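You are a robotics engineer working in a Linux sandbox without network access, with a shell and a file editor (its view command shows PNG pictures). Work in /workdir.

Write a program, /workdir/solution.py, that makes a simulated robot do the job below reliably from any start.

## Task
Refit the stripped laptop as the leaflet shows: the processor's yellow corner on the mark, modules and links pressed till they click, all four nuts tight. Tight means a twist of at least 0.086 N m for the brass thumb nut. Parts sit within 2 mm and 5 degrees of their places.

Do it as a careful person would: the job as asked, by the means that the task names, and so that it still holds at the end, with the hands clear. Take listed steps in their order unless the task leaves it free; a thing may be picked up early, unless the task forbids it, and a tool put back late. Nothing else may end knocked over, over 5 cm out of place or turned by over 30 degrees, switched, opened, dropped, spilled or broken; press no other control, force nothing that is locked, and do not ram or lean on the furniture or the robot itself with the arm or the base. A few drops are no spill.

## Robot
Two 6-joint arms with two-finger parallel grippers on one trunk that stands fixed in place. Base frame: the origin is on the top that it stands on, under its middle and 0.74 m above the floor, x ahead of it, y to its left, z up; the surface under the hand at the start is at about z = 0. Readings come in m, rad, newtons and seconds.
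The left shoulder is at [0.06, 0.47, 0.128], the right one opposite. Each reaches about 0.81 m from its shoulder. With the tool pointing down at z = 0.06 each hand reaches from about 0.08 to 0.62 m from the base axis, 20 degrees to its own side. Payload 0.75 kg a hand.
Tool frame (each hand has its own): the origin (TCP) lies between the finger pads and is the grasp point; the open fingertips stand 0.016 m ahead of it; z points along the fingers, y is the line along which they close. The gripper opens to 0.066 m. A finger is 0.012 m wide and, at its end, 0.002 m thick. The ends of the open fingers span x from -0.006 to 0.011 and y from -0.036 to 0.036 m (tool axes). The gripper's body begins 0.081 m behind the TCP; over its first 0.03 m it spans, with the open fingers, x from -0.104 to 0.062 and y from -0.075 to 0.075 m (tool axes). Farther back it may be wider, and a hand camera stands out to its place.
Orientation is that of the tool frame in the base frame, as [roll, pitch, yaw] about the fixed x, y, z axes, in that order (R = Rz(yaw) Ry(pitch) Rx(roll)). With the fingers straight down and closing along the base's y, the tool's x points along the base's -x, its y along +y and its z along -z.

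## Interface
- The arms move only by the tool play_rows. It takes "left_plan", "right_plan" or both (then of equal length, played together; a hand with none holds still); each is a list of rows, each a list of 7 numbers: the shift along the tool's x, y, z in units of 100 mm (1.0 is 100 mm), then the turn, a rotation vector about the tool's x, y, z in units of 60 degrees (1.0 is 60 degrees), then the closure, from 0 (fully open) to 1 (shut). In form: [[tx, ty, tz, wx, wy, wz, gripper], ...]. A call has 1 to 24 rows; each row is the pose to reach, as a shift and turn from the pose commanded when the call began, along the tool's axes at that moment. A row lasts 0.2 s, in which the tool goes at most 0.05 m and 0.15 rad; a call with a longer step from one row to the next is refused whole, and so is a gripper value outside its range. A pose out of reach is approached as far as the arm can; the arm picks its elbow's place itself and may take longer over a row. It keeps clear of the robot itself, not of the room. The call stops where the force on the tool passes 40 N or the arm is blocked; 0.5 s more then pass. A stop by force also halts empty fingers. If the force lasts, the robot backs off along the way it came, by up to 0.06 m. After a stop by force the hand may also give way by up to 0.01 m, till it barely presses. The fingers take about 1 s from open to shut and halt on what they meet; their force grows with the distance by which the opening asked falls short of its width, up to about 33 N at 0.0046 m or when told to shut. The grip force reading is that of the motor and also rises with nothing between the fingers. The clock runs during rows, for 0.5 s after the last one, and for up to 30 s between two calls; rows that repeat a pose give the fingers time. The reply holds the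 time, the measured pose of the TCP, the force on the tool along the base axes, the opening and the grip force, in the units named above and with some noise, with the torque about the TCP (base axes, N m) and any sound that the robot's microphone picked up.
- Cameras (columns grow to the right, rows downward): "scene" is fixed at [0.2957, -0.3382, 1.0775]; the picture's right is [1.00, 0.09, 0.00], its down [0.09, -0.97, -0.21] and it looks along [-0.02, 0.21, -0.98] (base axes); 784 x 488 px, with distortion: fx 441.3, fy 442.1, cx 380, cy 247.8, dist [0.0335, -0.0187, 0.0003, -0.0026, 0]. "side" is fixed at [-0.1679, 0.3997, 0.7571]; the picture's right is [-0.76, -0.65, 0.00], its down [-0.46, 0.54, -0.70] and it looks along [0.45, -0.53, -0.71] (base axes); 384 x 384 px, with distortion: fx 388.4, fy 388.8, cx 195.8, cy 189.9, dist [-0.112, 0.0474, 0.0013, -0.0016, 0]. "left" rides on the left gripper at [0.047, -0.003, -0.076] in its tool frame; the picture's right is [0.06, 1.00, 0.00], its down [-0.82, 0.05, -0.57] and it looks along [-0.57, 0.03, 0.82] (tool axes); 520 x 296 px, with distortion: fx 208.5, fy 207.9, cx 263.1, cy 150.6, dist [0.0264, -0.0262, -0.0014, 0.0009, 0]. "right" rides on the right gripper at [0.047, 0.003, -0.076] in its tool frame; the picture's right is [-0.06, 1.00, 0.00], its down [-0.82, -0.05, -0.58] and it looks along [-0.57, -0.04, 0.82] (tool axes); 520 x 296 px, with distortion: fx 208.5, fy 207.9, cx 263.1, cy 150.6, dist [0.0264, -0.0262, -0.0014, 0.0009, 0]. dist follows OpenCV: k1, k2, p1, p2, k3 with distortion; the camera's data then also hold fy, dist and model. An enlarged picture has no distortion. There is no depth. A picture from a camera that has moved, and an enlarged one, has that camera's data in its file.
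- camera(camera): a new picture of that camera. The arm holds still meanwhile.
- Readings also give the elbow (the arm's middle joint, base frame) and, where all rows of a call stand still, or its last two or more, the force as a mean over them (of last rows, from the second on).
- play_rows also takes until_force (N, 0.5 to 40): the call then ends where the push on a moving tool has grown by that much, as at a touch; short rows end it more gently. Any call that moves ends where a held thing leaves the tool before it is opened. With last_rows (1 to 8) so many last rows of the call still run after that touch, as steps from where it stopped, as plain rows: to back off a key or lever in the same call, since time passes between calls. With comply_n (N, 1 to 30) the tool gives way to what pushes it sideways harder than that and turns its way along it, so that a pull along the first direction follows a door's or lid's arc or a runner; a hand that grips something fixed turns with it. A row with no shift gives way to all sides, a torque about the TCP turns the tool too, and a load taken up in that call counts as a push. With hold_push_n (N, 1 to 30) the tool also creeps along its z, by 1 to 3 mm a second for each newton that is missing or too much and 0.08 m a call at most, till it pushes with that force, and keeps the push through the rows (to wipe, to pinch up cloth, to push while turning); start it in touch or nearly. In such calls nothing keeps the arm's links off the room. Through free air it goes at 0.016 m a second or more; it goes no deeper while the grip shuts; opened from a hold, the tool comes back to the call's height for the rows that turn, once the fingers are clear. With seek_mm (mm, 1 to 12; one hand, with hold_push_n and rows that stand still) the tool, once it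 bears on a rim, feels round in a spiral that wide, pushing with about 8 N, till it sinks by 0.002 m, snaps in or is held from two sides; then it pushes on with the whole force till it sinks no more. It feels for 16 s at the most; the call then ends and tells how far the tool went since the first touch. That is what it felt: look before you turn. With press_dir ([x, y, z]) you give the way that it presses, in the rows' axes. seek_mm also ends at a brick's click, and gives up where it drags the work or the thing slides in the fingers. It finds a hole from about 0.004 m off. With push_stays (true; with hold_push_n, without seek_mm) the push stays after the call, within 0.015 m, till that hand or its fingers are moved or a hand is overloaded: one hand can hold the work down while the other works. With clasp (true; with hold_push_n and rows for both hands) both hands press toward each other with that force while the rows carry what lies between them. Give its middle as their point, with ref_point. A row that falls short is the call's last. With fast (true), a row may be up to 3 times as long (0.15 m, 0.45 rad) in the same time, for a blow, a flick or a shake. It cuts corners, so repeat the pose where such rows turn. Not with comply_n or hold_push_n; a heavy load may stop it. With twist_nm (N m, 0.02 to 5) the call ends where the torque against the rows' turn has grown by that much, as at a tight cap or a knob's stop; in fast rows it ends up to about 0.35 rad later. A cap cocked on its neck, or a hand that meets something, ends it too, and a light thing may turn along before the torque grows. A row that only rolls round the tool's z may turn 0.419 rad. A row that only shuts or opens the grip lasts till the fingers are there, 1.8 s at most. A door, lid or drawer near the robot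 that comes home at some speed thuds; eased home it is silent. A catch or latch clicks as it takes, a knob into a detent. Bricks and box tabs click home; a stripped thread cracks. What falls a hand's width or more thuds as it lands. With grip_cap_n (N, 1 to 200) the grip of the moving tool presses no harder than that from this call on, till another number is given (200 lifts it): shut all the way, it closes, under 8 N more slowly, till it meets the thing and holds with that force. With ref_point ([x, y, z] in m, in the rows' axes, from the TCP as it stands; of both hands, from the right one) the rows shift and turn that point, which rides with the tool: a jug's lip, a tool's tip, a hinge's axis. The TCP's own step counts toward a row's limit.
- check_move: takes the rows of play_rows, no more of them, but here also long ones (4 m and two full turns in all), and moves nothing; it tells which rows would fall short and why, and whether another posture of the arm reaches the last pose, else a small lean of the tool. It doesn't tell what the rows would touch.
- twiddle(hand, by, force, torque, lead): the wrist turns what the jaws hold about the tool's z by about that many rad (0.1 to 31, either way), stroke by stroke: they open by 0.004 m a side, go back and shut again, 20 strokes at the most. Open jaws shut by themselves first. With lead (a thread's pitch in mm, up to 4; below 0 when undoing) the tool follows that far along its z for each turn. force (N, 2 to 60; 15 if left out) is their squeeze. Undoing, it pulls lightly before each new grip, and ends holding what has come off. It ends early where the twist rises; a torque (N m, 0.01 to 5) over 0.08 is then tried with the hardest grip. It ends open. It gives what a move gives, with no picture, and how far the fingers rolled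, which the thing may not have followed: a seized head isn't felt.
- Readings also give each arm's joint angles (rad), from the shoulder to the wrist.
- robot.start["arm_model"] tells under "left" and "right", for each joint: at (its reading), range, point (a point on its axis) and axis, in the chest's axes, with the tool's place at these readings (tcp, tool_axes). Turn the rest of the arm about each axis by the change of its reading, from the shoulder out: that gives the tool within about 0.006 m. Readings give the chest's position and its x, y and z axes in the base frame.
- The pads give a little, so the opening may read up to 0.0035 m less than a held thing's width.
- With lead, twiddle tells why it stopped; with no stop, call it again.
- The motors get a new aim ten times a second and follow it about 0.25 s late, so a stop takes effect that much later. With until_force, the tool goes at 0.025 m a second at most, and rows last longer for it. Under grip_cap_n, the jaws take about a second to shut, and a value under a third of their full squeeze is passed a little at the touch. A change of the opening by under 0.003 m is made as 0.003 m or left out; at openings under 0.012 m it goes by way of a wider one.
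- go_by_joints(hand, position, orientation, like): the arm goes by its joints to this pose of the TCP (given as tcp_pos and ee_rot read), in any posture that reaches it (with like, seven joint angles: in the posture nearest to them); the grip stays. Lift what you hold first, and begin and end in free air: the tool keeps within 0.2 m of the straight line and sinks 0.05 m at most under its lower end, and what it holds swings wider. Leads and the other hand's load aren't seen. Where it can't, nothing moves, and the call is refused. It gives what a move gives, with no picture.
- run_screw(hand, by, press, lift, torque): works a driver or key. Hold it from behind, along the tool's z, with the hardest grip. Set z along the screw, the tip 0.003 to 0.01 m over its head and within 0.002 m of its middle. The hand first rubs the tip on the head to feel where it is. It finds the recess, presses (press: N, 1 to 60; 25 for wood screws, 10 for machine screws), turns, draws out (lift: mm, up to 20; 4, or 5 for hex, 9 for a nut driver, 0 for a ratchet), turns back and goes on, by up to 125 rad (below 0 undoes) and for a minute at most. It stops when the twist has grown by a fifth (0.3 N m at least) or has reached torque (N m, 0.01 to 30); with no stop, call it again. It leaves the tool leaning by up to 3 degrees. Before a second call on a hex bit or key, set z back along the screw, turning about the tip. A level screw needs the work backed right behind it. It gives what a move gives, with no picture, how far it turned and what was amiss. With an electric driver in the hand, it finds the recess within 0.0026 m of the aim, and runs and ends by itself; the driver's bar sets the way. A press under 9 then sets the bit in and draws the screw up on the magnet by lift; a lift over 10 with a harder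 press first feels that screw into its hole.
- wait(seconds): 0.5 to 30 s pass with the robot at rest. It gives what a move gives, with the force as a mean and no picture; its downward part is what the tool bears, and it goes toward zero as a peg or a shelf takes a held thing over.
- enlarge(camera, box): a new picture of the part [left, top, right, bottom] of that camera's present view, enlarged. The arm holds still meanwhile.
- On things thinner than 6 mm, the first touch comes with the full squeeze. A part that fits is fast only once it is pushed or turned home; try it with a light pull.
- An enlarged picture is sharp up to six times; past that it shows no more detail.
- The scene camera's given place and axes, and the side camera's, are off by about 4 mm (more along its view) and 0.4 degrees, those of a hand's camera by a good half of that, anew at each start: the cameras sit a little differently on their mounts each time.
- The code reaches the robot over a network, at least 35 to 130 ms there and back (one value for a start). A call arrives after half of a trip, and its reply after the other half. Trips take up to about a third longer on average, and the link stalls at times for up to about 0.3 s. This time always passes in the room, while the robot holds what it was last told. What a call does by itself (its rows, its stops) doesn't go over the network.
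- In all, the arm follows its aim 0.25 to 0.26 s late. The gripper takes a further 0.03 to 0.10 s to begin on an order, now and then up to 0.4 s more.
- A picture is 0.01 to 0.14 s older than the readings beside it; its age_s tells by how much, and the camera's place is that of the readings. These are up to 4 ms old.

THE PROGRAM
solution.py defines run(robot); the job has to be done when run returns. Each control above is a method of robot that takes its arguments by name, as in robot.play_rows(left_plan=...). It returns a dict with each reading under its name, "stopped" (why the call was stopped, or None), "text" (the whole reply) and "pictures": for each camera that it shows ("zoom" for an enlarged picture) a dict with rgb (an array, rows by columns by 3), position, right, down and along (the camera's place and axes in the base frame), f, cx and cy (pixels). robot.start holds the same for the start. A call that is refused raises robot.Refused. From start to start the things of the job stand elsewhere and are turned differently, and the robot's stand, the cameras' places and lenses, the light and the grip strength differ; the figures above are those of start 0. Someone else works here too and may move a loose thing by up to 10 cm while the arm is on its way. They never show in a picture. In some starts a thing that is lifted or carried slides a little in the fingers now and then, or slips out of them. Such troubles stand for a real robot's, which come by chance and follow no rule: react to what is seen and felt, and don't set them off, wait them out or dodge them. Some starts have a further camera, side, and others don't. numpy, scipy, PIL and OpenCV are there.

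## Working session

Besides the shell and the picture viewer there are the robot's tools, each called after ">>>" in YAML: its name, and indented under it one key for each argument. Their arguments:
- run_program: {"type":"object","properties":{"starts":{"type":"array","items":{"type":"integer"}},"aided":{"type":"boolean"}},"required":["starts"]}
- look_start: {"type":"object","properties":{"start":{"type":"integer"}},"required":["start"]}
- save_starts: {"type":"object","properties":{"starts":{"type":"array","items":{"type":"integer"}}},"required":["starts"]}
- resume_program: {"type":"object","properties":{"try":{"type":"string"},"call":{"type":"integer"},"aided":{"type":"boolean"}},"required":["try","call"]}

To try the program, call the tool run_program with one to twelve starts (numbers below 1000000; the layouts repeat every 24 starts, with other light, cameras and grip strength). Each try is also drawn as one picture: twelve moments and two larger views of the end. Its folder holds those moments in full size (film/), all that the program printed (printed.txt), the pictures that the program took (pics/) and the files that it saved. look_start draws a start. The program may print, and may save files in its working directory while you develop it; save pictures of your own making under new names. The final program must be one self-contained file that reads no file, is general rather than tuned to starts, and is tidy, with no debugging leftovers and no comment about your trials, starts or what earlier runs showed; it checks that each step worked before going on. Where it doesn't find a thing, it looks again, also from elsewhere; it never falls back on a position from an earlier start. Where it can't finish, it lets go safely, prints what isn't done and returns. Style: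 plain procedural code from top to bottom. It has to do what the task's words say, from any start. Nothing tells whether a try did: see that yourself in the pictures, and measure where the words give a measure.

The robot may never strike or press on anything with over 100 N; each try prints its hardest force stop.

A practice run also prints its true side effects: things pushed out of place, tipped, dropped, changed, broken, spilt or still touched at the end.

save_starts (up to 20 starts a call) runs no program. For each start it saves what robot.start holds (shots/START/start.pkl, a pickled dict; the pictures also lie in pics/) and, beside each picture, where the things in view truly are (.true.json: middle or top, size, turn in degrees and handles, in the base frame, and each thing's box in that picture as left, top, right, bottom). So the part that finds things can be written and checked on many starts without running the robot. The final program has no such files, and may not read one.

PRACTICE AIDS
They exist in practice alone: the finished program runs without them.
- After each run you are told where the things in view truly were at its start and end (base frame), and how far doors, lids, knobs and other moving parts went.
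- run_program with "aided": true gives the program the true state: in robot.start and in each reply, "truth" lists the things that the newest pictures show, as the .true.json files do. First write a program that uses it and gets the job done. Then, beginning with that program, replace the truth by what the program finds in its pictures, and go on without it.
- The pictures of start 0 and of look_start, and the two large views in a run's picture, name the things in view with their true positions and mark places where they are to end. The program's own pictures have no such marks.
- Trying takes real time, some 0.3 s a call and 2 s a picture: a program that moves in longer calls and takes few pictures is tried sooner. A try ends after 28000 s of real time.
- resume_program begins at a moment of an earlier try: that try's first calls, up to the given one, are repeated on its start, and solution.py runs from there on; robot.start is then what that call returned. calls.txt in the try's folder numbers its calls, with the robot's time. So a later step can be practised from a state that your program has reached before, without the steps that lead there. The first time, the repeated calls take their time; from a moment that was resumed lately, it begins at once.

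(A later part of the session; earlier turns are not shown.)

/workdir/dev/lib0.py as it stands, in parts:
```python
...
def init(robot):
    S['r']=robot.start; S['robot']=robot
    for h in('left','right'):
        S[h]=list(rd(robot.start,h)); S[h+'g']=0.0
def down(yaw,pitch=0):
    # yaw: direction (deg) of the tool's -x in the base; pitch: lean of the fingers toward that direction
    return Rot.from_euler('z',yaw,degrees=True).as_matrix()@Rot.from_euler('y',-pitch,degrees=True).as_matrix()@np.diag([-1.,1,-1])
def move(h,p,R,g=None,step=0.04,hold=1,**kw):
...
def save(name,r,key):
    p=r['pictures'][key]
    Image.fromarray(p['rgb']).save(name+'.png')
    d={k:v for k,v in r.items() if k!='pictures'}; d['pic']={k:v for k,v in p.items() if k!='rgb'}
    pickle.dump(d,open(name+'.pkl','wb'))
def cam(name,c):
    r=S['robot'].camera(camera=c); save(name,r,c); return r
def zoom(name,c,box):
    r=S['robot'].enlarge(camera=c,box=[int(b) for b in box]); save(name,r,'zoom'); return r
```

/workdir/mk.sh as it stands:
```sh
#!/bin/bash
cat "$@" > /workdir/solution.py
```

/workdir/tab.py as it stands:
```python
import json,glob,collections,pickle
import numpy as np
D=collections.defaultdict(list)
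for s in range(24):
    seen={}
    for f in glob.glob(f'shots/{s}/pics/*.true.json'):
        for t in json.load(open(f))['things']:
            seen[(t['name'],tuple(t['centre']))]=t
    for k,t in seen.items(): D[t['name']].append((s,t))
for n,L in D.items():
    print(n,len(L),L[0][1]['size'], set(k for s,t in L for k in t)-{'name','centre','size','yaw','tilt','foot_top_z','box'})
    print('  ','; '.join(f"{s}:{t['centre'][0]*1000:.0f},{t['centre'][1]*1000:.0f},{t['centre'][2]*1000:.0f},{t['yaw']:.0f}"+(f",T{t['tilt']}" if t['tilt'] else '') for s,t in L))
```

>>> run_program:
  starts: [14]

```text
start 14: the program ran to its end; ended at 6 s after 9 calls; force stops 0; side effects: none; picture: runs/005_start14/film.png
truly, at the start (base frame, m): blower fan middle [0.352, 0.205, 0.014], turned -77.0 degrees; blue marked speaker middle [0.22, 0.239, 0.014], turned -63.0 degrees; blower fan middle [0.398, -0.259, 0.014], turned 100.0 degrees; red marked speaker middle [0.236, -0.256, 0.014], turned 9.0 degrees; processor middle [0.381, -0.356, 0.017], turned -90.0 degrees; copper heat sink middle [0.464, -0.041, 0.017], turned -90.0 degrees; purple port board middle [0.306, -0.355, 0.02], turned -90.0 degrees; flat battery middle [0.474, 0.259, 0.015], turned -90.0 degrees; memory module middle [0.393, 0.289, 0.018], turned -90.0 degrees; solid state drive middle [0.473, -0.281, 0.019], turned -90.0 degrees; memory module middle [0.331, 0.289, 0.018], turned -90.0 degrees; solid state drive middle [0.473, -0.396, 0.019], turned -90.0 degrees; radio card middle [0.269, 0.289, 0.018], turned -90.0 degrees; yellow link middle [0.54, -0.415, 0.004], turned 18.0 degrees; red link middle [0.239, -0.453, 0.012], turned -34.0 degrees; brass thumb nut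 middle [0.159, 0.063, 0.005], turned -5.0 degrees
truly, at the end (base frame, m): blower fan middle [0.352, 0.205, 0.014], turned -77.0 degrees; blue marked speaker middle [0.22, 0.239, 0.014], turned -63.0 degrees; blower fan middle [0.398, -0.259, 0.014], turned 100.0 degrees; red marked speaker middle [0.236, -0.256, 0.014], turned 9.0 degrees; processor middle [0.381, -0.356, 0.017], turned -90.0 degrees; copper heat sink middle [0.464, -0.041, 0.017], turned -90.0 degrees; purple port board middle [0.306, -0.355, 0.02], turned -90.0 degrees; flat battery middle [0.474, 0.259, 0.015], turned -90.0 degrees; memory module middle [0.393, 0.289, 0.018], turned -90.0 degrees; solid state drive middle [0.473, -0.281, 0.019], turned -90.0 degrees; memory module middle [0.331, 0.289, 0.018], turned -90.0 degrees; solid state drive middle [0.473, -0.396, 0.019], turned -90.0 degrees; radio card middle [0.269, 0.289, 0.018], turned -90.0 degrees; yellow link middle [0.54, -0.415, 0.004], turned 18.0 degrees; brass thumb nut middle [0.159, 0.063, 0.005], turned -5.0 degrees; brass thumb nut middle [0.187, 0.297, 0.013], turned -64.0 degrees
right t 1.8 cmd [ 0.35 -0.3   0.25] err mm [-0.5 -0.9 -2.4] rot [-0.49 -0.    0.09] F [-2.6, -1.6, -3.3] open 0.066 None []
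right t 4.0 cmd [ 0.44 -0.05  0.27] err mm [-3.4 -1.5 -5.1] rot [-1.41  0.18  0.18] F [-3.1, -6.6, -1.7] open 0.066 None []
```

```bash
cd /workdir; python3 -c "
from PIL import Image
Image.open('runs/005_start14/a.png').rotate(180).save('/tmp/a.png')"
```

```text
(no output)
```

View /tmp/a.png

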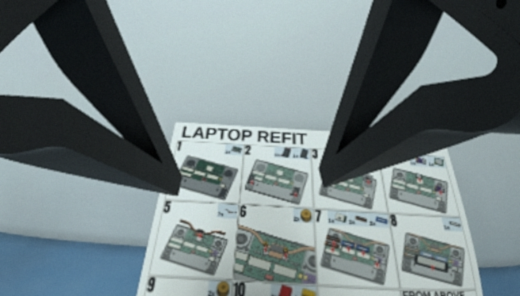

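```bash
cd /workdir; python3 -c "
from PIL import Image
a=Image.open('runs/005_start14/z00.png');print(a.size)
W=Image.new('RGB',(520*3,296*3))
for j in range(2):
  for i in range(3):
    W.paste(Image.open(f'runs/005_start14/z{j}{i}.png').rotate(180),((2-i)*520,(1-j)*296))
W.paste(Image.open('runs/004_start14/z11.png').rotate(180),(0,592))
W.paste(Image.open('runs/004_start14/z10.png').rotate(180),(520,592))
W.paste(Image.open('runs/003_start14/leaf12.png').crop((0,0,520,296)),(1040,592))
W.save('/tmp/a.png')"
```

```text
(520, 295)
```

View /tmp/a.png

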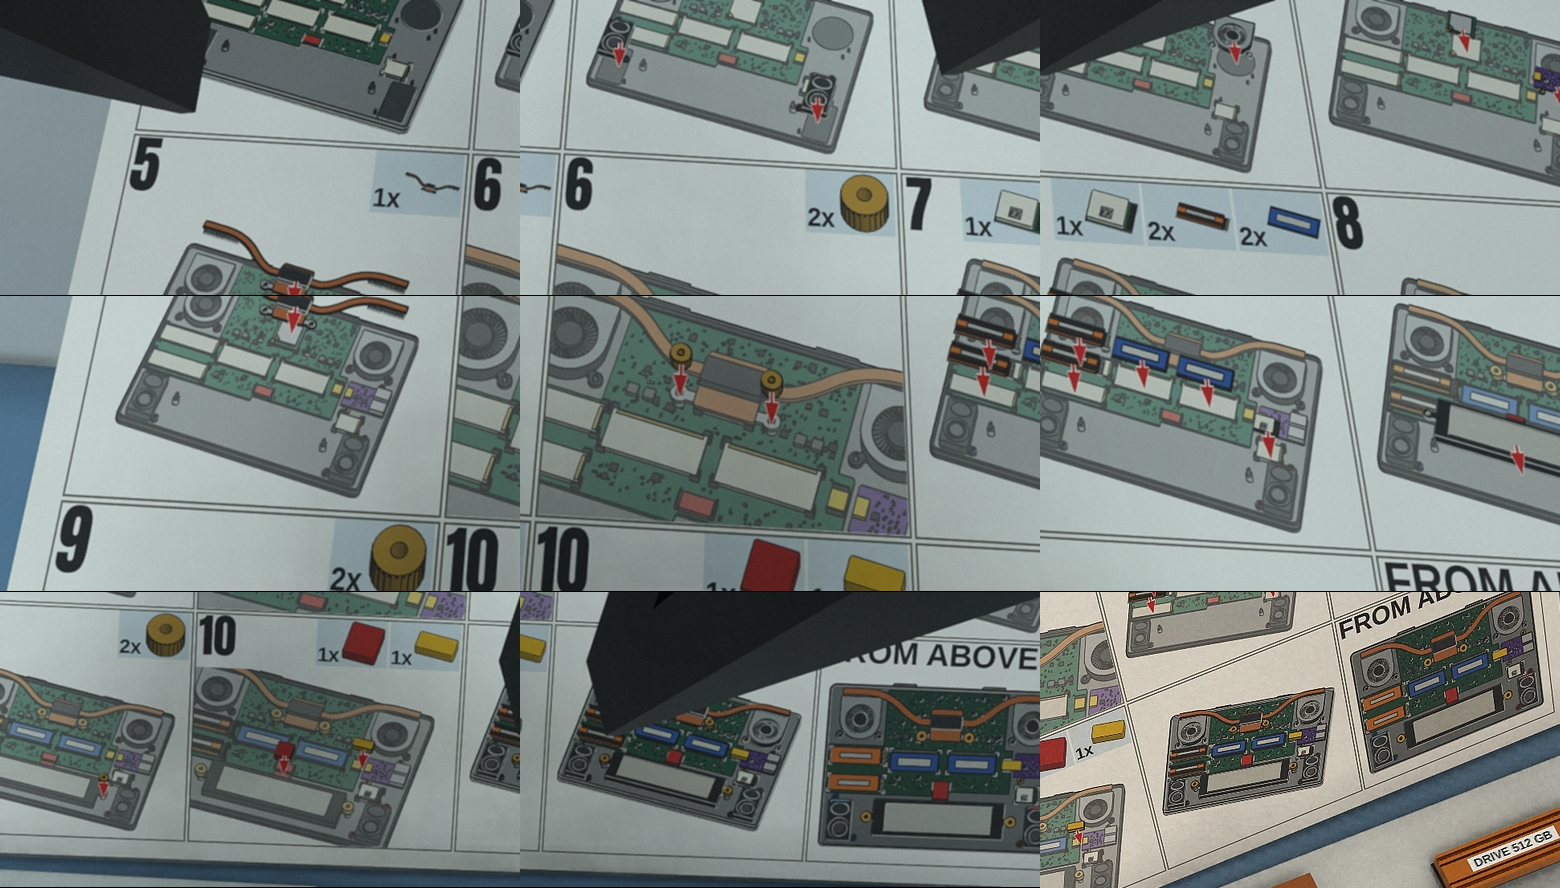

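```bash
cd /workdir; cat >> dev/lib0.py <<'E'
CAMT=np.array([0.047,0,-0.076])
def view(h,target,dist,yaw,tilt,up=20):
    # camera looks at the target from dist, 'tilt' deg off the vertical toward yaw; the target sits 'up' deg above the axis
    R=down(yaw,tilt+up-34.8)
    d=Rot.from_euler('z',yaw,degrees=True).apply([np.sin(np.radians(tilt)),0,-np.cos(np.radians(tilt))])
    c=np.array(target)-d*dist
    return move(h,c-R@CAMT,R)
def tiles(name,c,x0,y0,x1,y1,nx,ny,ov=8):
    for j in range(ny):
        for i in range(nx):
            a=x0+(x1-x0)*i/nx;b=y0+(y1-y0)*j/ny
            zoom(f'{name}_{j}{i}',c,[max(0,a-ov),max(0,b-ov),a+(x1-x0)/nx+ov,b+(y1-y0)/ny+ov])
E
cat > dev/e1.py <<'E'
def run(robot):
    init(robot)
    tiles('sc','scene',170,70,590,380,4,4,6)
    r=move('right',[0.35,-0.3,0.25],down(0))
    view('right',[0.55,-0.18,0.055],0.17,0,45,22)
    cam('leaf','right')
    zoom('leafz','right',[180,10,340,110])
    tiles('leaf','right',180,10,340,110,2,2)
    for k,(t,yaw,tilt) in enumerate([([0.36,-0.04,0.015],0,0),([0.26,-0.04,0.015],0,0),([0.30,-0.14,0.015],0,0),([0.30,0.06,0.015],20,0),([0.33,-0.04,0.015],60,40),([0.3,-0.14,0.015],0,40)]):
        view('right',t,0.2,yaw,tilt,20)
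        cam(f'L{k}','right')
        tiles(f'L{k}','right',130,10,400,130,2,2,4)
E
./mk.sh dev/lib0.py dev/e1.py
```

```text
(no output)
```

>>> run_program:
  starts: [14]
  aided: true

```text
start 14: the program ran to its end; ended at 32 s after 60 calls; force stops 0; side effects: none; picture: runs/006_start14/film.png
truly, at the start (base frame, m): blower fan middle [0.352, 0.205, 0.014], turned -77.0 degrees; blue marked speaker middle [0.22, 0.239, 0.014], turned -63.0 degrees; blower fan middle [0.398, -0.259, 0.014], turned 100.0 degrees; red marked speaker middle [0.236, -0.256, 0.014], turned 9.0 degrees; processor middle [0.381, -0.356, 0.017], turned -90.0 degrees; copper heat sink middle [0.464, -0.041, 0.017], turned -90.0 degrees; purple port board middle [0.306, -0.355, 0.02], turned -90.0 degrees; flat battery middle [0.474, 0.259, 0.015], turned -90.0 degrees; memory module middle [0.393, 0.289, 0.018], turned -90.0 degrees; solid state drive middle [0.473, -0.281, 0.019], turned -90.0 degrees; memory module middle [0.331, 0.289, 0.018], turned -90.0 degrees; solid state drive middle [0.473, -0.396, 0.019], turned -90.0 degrees; radio card middle [0.269, 0.289, 0.018], turned -90.0 degrees; yellow link middle [0.54, -0.415, 0.004], turned 18.0 degrees; red link middle [0.239, -0.453, 0.012], turned -34.0 degrees; brass thumb nut middle [0.159, 0.063, 0.005], turned -5.0 degrees
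truly, at the end (base frame, m): blower fan middle [0.352, 0.205, 0.014], turned -77.0 degrees; blue marked speaker middle [0.22, 0.239, 0.014], turned -63.0 degrees; blower fan middle [0.398, -0.259, 0.014], turned 100.0 degrees; red marked speaker middle [0.236, -0.256, 0.014], turned 9.0 degrees; processor middle [0.381, -0.356, 0.017], turned -90.0 degrees; copper heat sink middle [0.464, -0.041, 0.017], turned -90.0 degrees; purple port board middle [0.306, -0.355, 0.02], turned -90.0 degrees; flat battery middle [0.474, 0.259, 0.015], turned -90.0 degrees; memory module middle [0.393, 0.289, 0.018], turned -90.0 degrees; solid state drive middle [0.473, -0.281, 0.019], turned -90.0 degrees; memory module middle [0.331, 0.289, 0.018], turned -90.0 degrees; solid state drive middle [0.473, -0.396, 0.019], turned -90.0 degrees; radio card middle [0.269, 0.289, 0.018], turned -90.0 degrees; yellow link middle [0.54, -0.415, 0.004], turned 18.0 degrees; red link middle [0.239, -0.453, 0.012], turned -34.0 degrees; brass thumb nut middle [0.159, 0.063, 0.005], turned -5.0 degrees
right t 9.6 cmd [ 0.35 -0.3   0.25] err mm [-0.9 -1.1 -2.7] rot [-0.38 -0.    0.21] F [-2.6, -1.6, -3.3] open 0.066 None []
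right t 11.6 cmd [ 0.5101 -0.18    0.1359] err mm [-3.7615 -4.5    -3.4427] rot [-0.76  0.4  -0.27] F [-3.3, -3.9, 0.4] open 0.066 None []
right t 15.4 cmd [ 0.386  -0.04    0.1295] err mm [ 0.8732 -0.6    -3.4155] rot [-0.81 -0.3   0.23] F [-2.8, -3.3, -0.4] open 0.066 None []
right t 18.0 cmd [ 0.286  -0.04    0.1295] err mm [  1.1732  -0.6    -13.7155] rot [-1.8   0.33  0.39] F [4.3, 6.8, 0.8] open 0.066 None []
right t 20.7 cmd [ 0.326  -0.14    0.1295] err mm [ 1.1732  0.4    -9.1155] rot [-1.36  0.62 -0.24] F [5.3, 4.9, 0.1] open 0.066 None []
right t 23.7 cmd [0.3245 0.0689 0.1295] err mm [  2.9428 -73.1017  -5.6155] rot [-0.71 -0.65 -6.79] F [-3.8, -5.0, -0.8] open 0.066 None []
right t 27.5 cmd [ 0.3032 -0.0865  0.1195] err mm [-17.5643 -68.1192  -6.9537] rot [-1.56 -0.2  -6.75] F [2.8, 4.8, -0.5] open 0.066 None []
right t 31.3 cmd [ 0.2463 -0.14    0.1195] err mm [-24.2286 -66.      -3.9537] rot [-0.59 -0.78 -6.66] F [-0.9, -3.3, -0.6] open 0.066 None []
```

```bash
cd /workdir; cat > dev/mont.py <<'E'
import sys
from PIL import Image
# mont.py out ncol scale rot files...
out,nc,sc,rot=sys.argv[1],int(sys.argv[2]),float(sys.argv[3]),int(sys.argv[4])
ims=[Image.open(f).convert('RGB').rotate(rot,expand=True) for f in sys.argv[5:]]
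w=int(max(i.width for i in ims)*sc);h=int(max(i.height for i in ims)*sc)
W=Image.new('RGB',(w*nc,h*((len(ims)+nc-1)//nc)))
for k,i in enumerate(ims): W.paste(i.resize((int(i.width*sc),int(i.height*sc)),Image.LANCZOS),(k%nc*w,k//nc*h))
W.save(out)
E
R=runs/006_start14; python3 dev/mont.py /tmp/a.png 2 1.5 180 $R/leafz.png $R/L0.png
```

```text
(no output)
```

View /tmp/a.png

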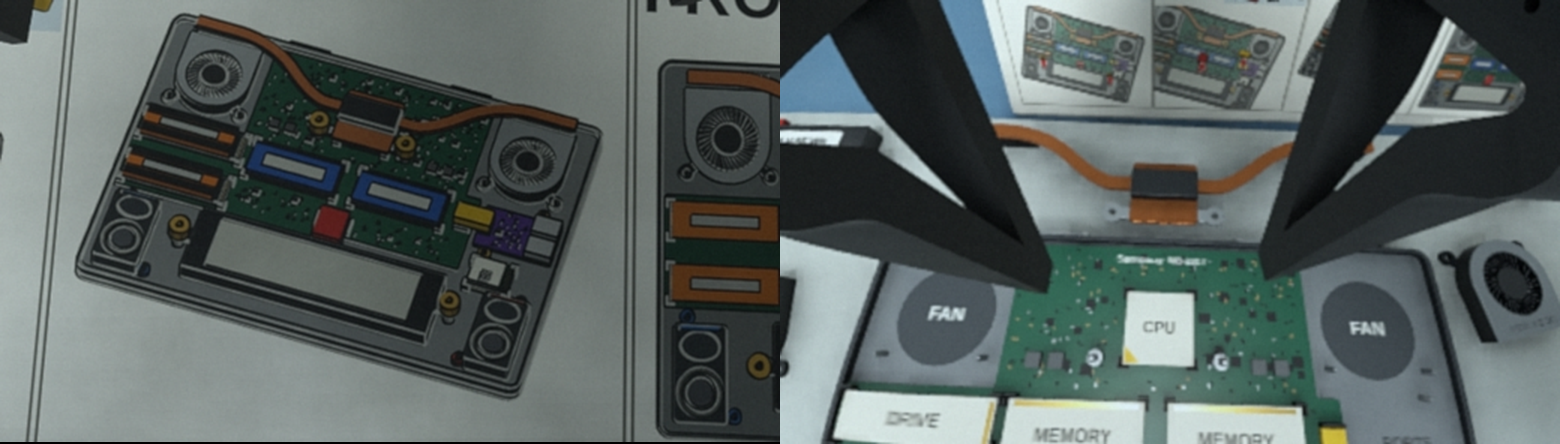

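```bash
cd /workdir; R=runs/006_start14; python3 dev/mont.py /tmp/a.png 3 1 180 $R/L0_11.png $R/L0_10.png $R/L2_10.png $R/L0_01.png $R/L0_00.png $R/L2_00.png $R/L1_11.png $R/L1_10.png $R/L5_11.png $R/L1_01.png $R/L1_00.png $R/L5_01.png
```

```text
(no output)
```

View /tmp/a.png

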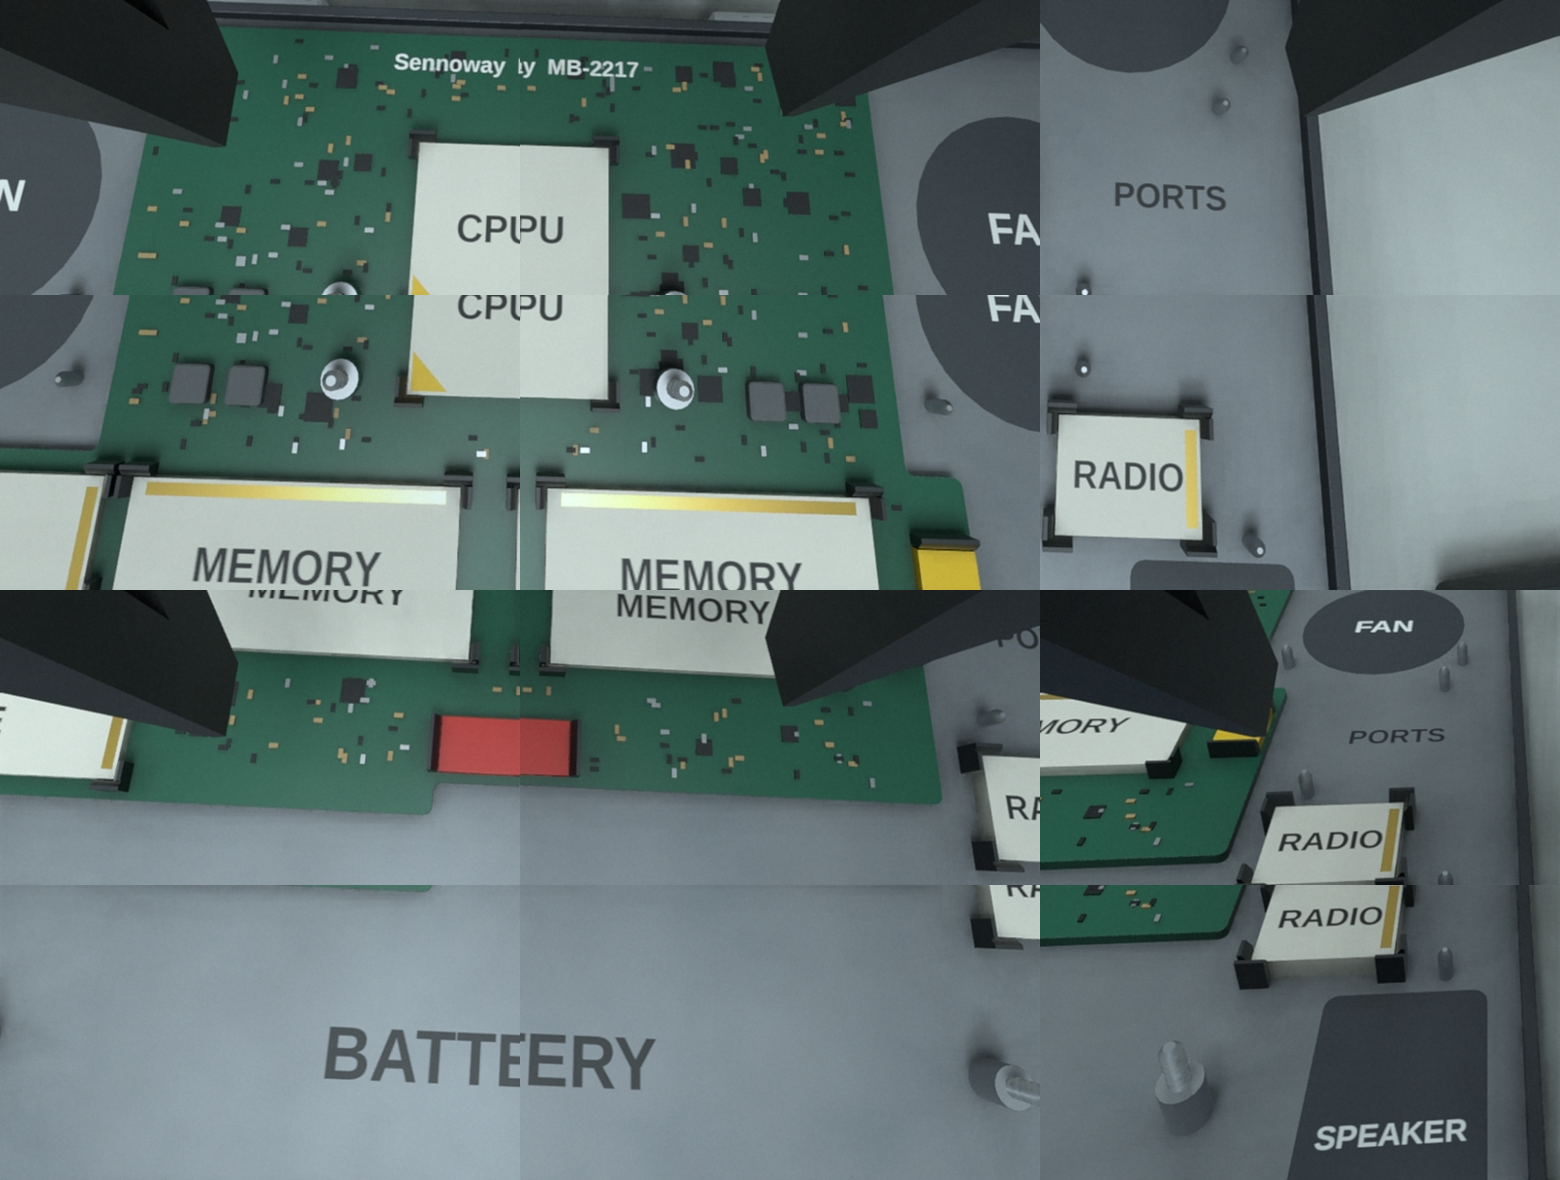

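```bash
cd /workdir
cat > dev/e1.py <<'E'
def run(robot):
    init(robot)
    r=move('right',[0.35,-0.3,0.25],down(0))
    for n,h,t,yaws in [('fan','right',[0.398,-0.259,0.014],[0]),('spk','right',[0.236,-0.256,0.014],[0,80]),('cpu','right',[0.381,-0.356,0.017],[0]),('port','right',[0.306,-0.355,0.02],[0,80]),
        ('ssd','right',[0.473,-0.281,0.019],[0,70]),('yl','right',[0.54,-0.415,0.004],[0]),('rl','right',[0.239,-0.453,0.012],[0]),('sink','right',[0.464,-0.041,0.017],[20,80]),
        ('bat','left',[0.474,0.259,0.015],[0,-90]),('mem','left',[0.331,0.289,0.018],[0,-80]),('rad','left',[0.269,0.289,0.018],[0]),('nut','left',[0.159,0.063,0.005],[-60])]:
        for yaw in yaws:
          for tilt in (0,45):
            d=0.2 if n=='bat' else 0.17
            view(h,t,d,yaw,tilt,20)
            cam(f'{n}{yaw}_{tilt}w',h)
            w={'bat':130,'sink':100,'nut':44,'yl':50,'rl':50,'rad':50}.get(n,75)
            zoom(f'{n}{yaw}_{tilt}',h,[263-w,max(0,75-w*.57),263+w,75+w*.57])
        if n=='sink': move('right',[0.35,-0.3,0.25],down(0))
E
./mk.sh dev/lib0.py dev/e1.py
```

```text
(no output)
```

>>> run_program:
  starts: [14]
  aided: true

```text
start 14: the program ran to its end; ended at 114 s after 110 calls; force stops 0; side effects: none; picture: runs/007_start14/film.png
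truly, at the start (base frame, m): blower fan middle [0.352, 0.205, 0.014], turned -77.0 degrees; blue marked speaker middle [0.22, 0.239, 0.014], turned -63.0 degrees; blower fan middle [0.398, -0.259, 0.014], turned 100.0 degrees; red marked speaker middle [0.236, -0.256, 0.014], turned 9.0 degrees; processor middle [0.381, -0.356, 0.017], turned -90.0 degrees; copper heat sink middle [0.464, -0.041, 0.017], turned -90.0 degrees; purple port board middle [0.306, -0.355, 0.02], turned -90.0 degrees; flat battery middle [0.474, 0.259, 0.015], turned -90.0 degrees; memory module middle [0.393, 0.289, 0.018], turned -90.0 degrees; solid state drive middle [0.473, -0.281, 0.019], turned -90.0 degrees; memory module middle [0.331, 0.289, 0.018], turned -90.0 degrees; solid state drive middle [0.473, -0.396, 0.019], turned -90.0 degrees; radio card middle [0.269, 0.289, 0.018], turned -90.0 degrees; yellow link middle [0.54, -0.415, 0.004], turned 18.0 degrees; red link middle [0.239, -0.453, 0.012], turned -34.0 degrees; brass thumb nut middle [0.159, 0.063, 0.005], turned -5.0 degrees
truly, at the end (base frame, m): blower fan middle [0.352, 0.205, 0.014], turned -77.0 degrees; blue marked speaker middle [0.22, 0.239, 0.014], turned -63.0 degrees; blower fan middle [0.398, -0.259, 0.014], turned 100.0 degrees; red marked speaker middle [0.236, -0.256, 0.014], turned 9.0 degrees; processor middle [0.381, -0.356, 0.017], turned -90.0 degrees; copper heat sink middle [0.464, -0.041, 0.017], turned -90.0 degrees; purple port board middle [0.306, -0.355, 0.02], turned -90.0 degrees; flat battery middle [0.474, 0.259, 0.015], turned -90.0 degrees; memory module middle [0.393, 0.289, 0.018], turned -90.0 degrees; solid state drive middle [0.473, -0.281, 0.019], turned -90.0 degrees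; memory module middle [0.331, 0.289, 0.018], turned -90.0 degrees; solid state drive middle [0.473, -0.396, 0.019], turned -90.0 degrees; radio card middle [0.269, 0.289, 0.018], turned -90.0 degrees; yellow link middle [0.54, -0.415, 0.004], turned 18.0 degrees; red link middle [0.239, -0.453, 0.012], turned -34.0 degrees; brass thumb nut middle [0.159, 0.063, 0.005], turned -5.0 degrees
.19  3.31 -0.03] F [2.2, 0.5, -0.1] open 0.066 None []
right t 60.2 cmd [ 0.1976 -0.453   0.0902] err mm [8.2577 0.9    1.2348] rot [ 0.09  2.93 -0.28] F [1.9, -0.3, 1.4] open 0.066 None []
right t 64.1 cmd [ 0.4885 -0.0321  0.1015] err mm [-31.1572 -61.2017 -19.4155] rot [ 0.45 -2.83 -2.72] F [-5.0, -4.4, -1.1] open 0.066 None []
right t 66.9 cmd [ 0.4251 -0.0551  0.0952] err mm [-32.5365 -57.6548 -30.8652] rot [-0.76 -1.95 -2.62] F [3.0, 5.0, -0.5] open 0.066 None []
right t 70.1 cmd [ 0.4685 -0.0154  0.1015] err mm [-31.6195 -58.4314 -21.0155] rot [ 0.18 -2.62 -2.82] F [-5.1, -6.5, -2.2] open 0.066 None []
right t 72.9 cmd [ 0.4568 -0.0817  0.0952] err mm [-35.2183 -57.5706 -29.8652] rot [-0.44 -1.66 -2.52] F [4.7, 3.0, -0.8] open 0.066 None []
right t 76.6 cmd [ 0.35 -0.3   0.25] err mm [-52.6 -53.1 -32.5] rot [ 0.34 -1.9  -2.09] F [0.7, 1.1, -2.7] open 0.066 None []
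left t 79.0 cmd [0.5    0.259  0.1295] err mm [-1.3268  1.8     1.6845] rot [ 0.2   0.1  -0.03] F [-6.9, 3.7, -2.2] open 0.066 None []
left t 81.6 cmd [0.4114 0.259  0.1144] err mm [ 0.6709  0.7    -4.7784] rot [ 0.63  0.58 -0.02] F [4.3, -3.7, -0.2] open 0.066 None []
left t 85.9 cmd [0.474  0.233  0.1295] err mm [-0.9     1.1268 -0.7155] rot [ 0.04  0.2  -0.05] F [-5.5, 3.2, -1.6] open 0.066 None []
left t 88.6 cmd [0.474  0.3216 0.1144] err mm [ 0.8     0.0291 -7.9784] rot [0.34 1.07 0.08] F [6.2, -0.6, 0.0] open 0.066 None []
left t 92.6 cmd [0.357  0.289  0.1025] err mm [-1.1268  2.6     0.1845] rot [ 0.03 -0.19 -0.27] F [-3.1, 1.8, -1.3] open 0.066 None []
left t 95.3 cmd [0.2896 0.289  0.0962] err mm [1.5577 0.6    0.3348] rot [0.43 0.29 0.16] F [2.7, -3.4, 0.4] open 0.066 None []
left t 99.2 cmd [0.3355 0.2634 0.1025] err mm [-1.1195  1.4314 -0.4155] rot [ 0.24 -0.16  0.33] F [-4.0, 3.8, -0.6] open 0.066 None []
left t 101.9 cmd [0.3238 0.3297 0.0962] err mm [-0.0183 -0.5294 -0.6652] rot [ 0.13  0.3  -0.35] F [4.4, -0.6, -0.8] open 0.066 None []
left t 105.7 cmd [0.295  0.289  0.1025] err mm [-1.3268  1.6    -0.1155] rot [ 0.09 -0.13 -0.23] F [-3.4, 2.4, -0.4] open 0.066 None []
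left t 108.4 cmd [0.2276 0.289  0.0962] err mm [ 1.9577 -0.8     0.0348] rot [-0.03  0.12 -0.11] F [1.8, -3.1, -0.6] open 0.066 None []
left t 111.7 cmd [0.172  0.0405 0.0895] err mm [ 1.6866  2.7399 -2.4155] rot [ 0.53 -0.37  0.16] F [-1.9, 5.7, 0.0] open 0.066 None []
left t 113.5 cmd [0.1383 0.0988 0.0832] err mm [ 22.4789 -32.5168  -4.0652] rot [24.61 13.41  0.24] F [0.7, -5.4, -0.8] open 0.066 None []
```

```bash
cd /workdir; R=runs/007_start14; python3 dev/mont.py /tmp/a.png 3 1 180 $R/{fan0_0,fan0_45,cpu0_0,cpu0_45,spk0_0,spk0_45,spk80_45,port0_0,port0_45,port80_45,ssd0_0,ssd0_45,ssd70_45,yl0_45,rl0_45}.png
```

```text
(no output)
```

View /tmp/a.png

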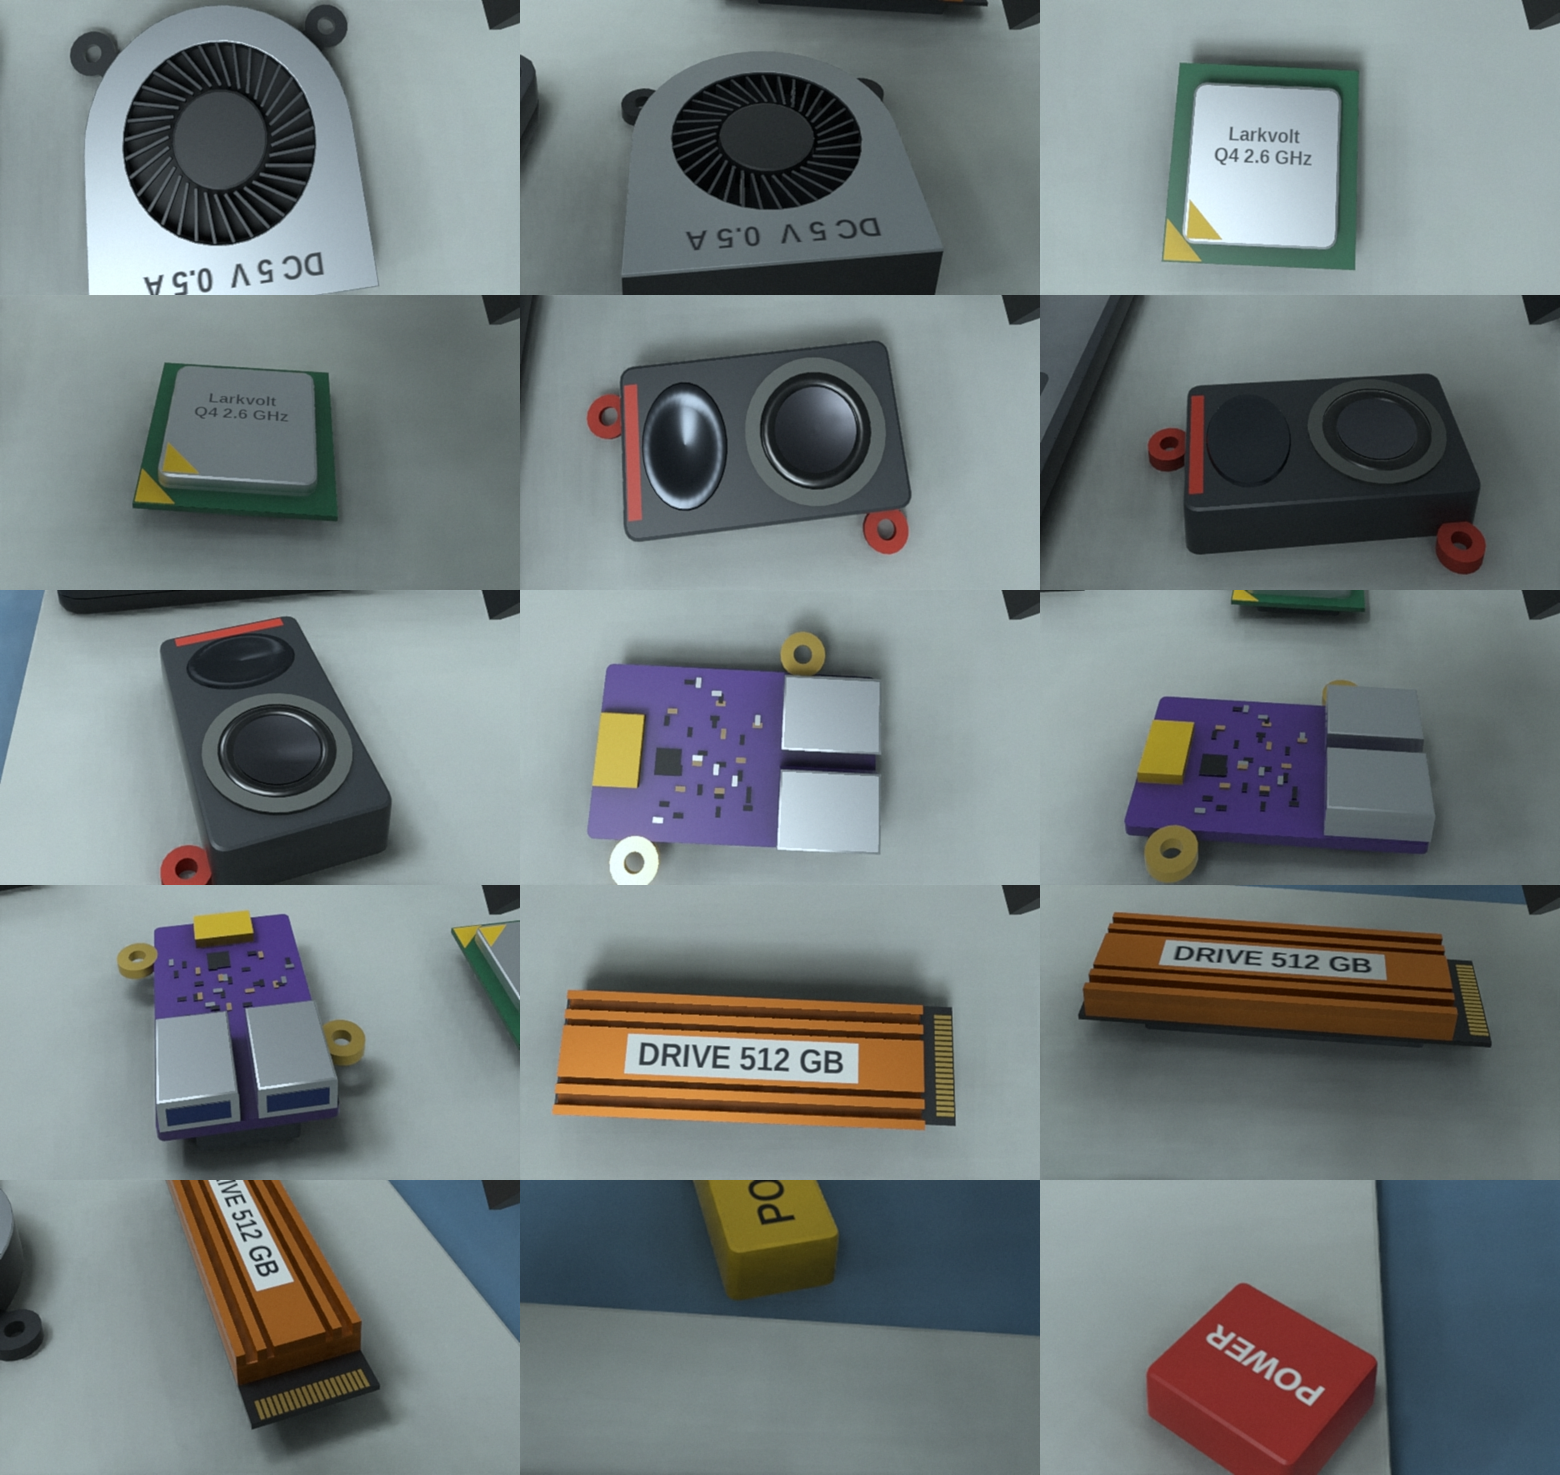

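```bash
cd /workdir; R=runs/007_start14; python3 dev/mont.py /tmp/a.png 3 1 180 $R/{bat0_0,bat0_45,bat-90_45,mem0_0,mem0_45,mem-80_45,rad0_0,rad0_45,nut-60_0}.png runs/006_start14/sc_1{1,2}.png
```

```text
(no output)
```

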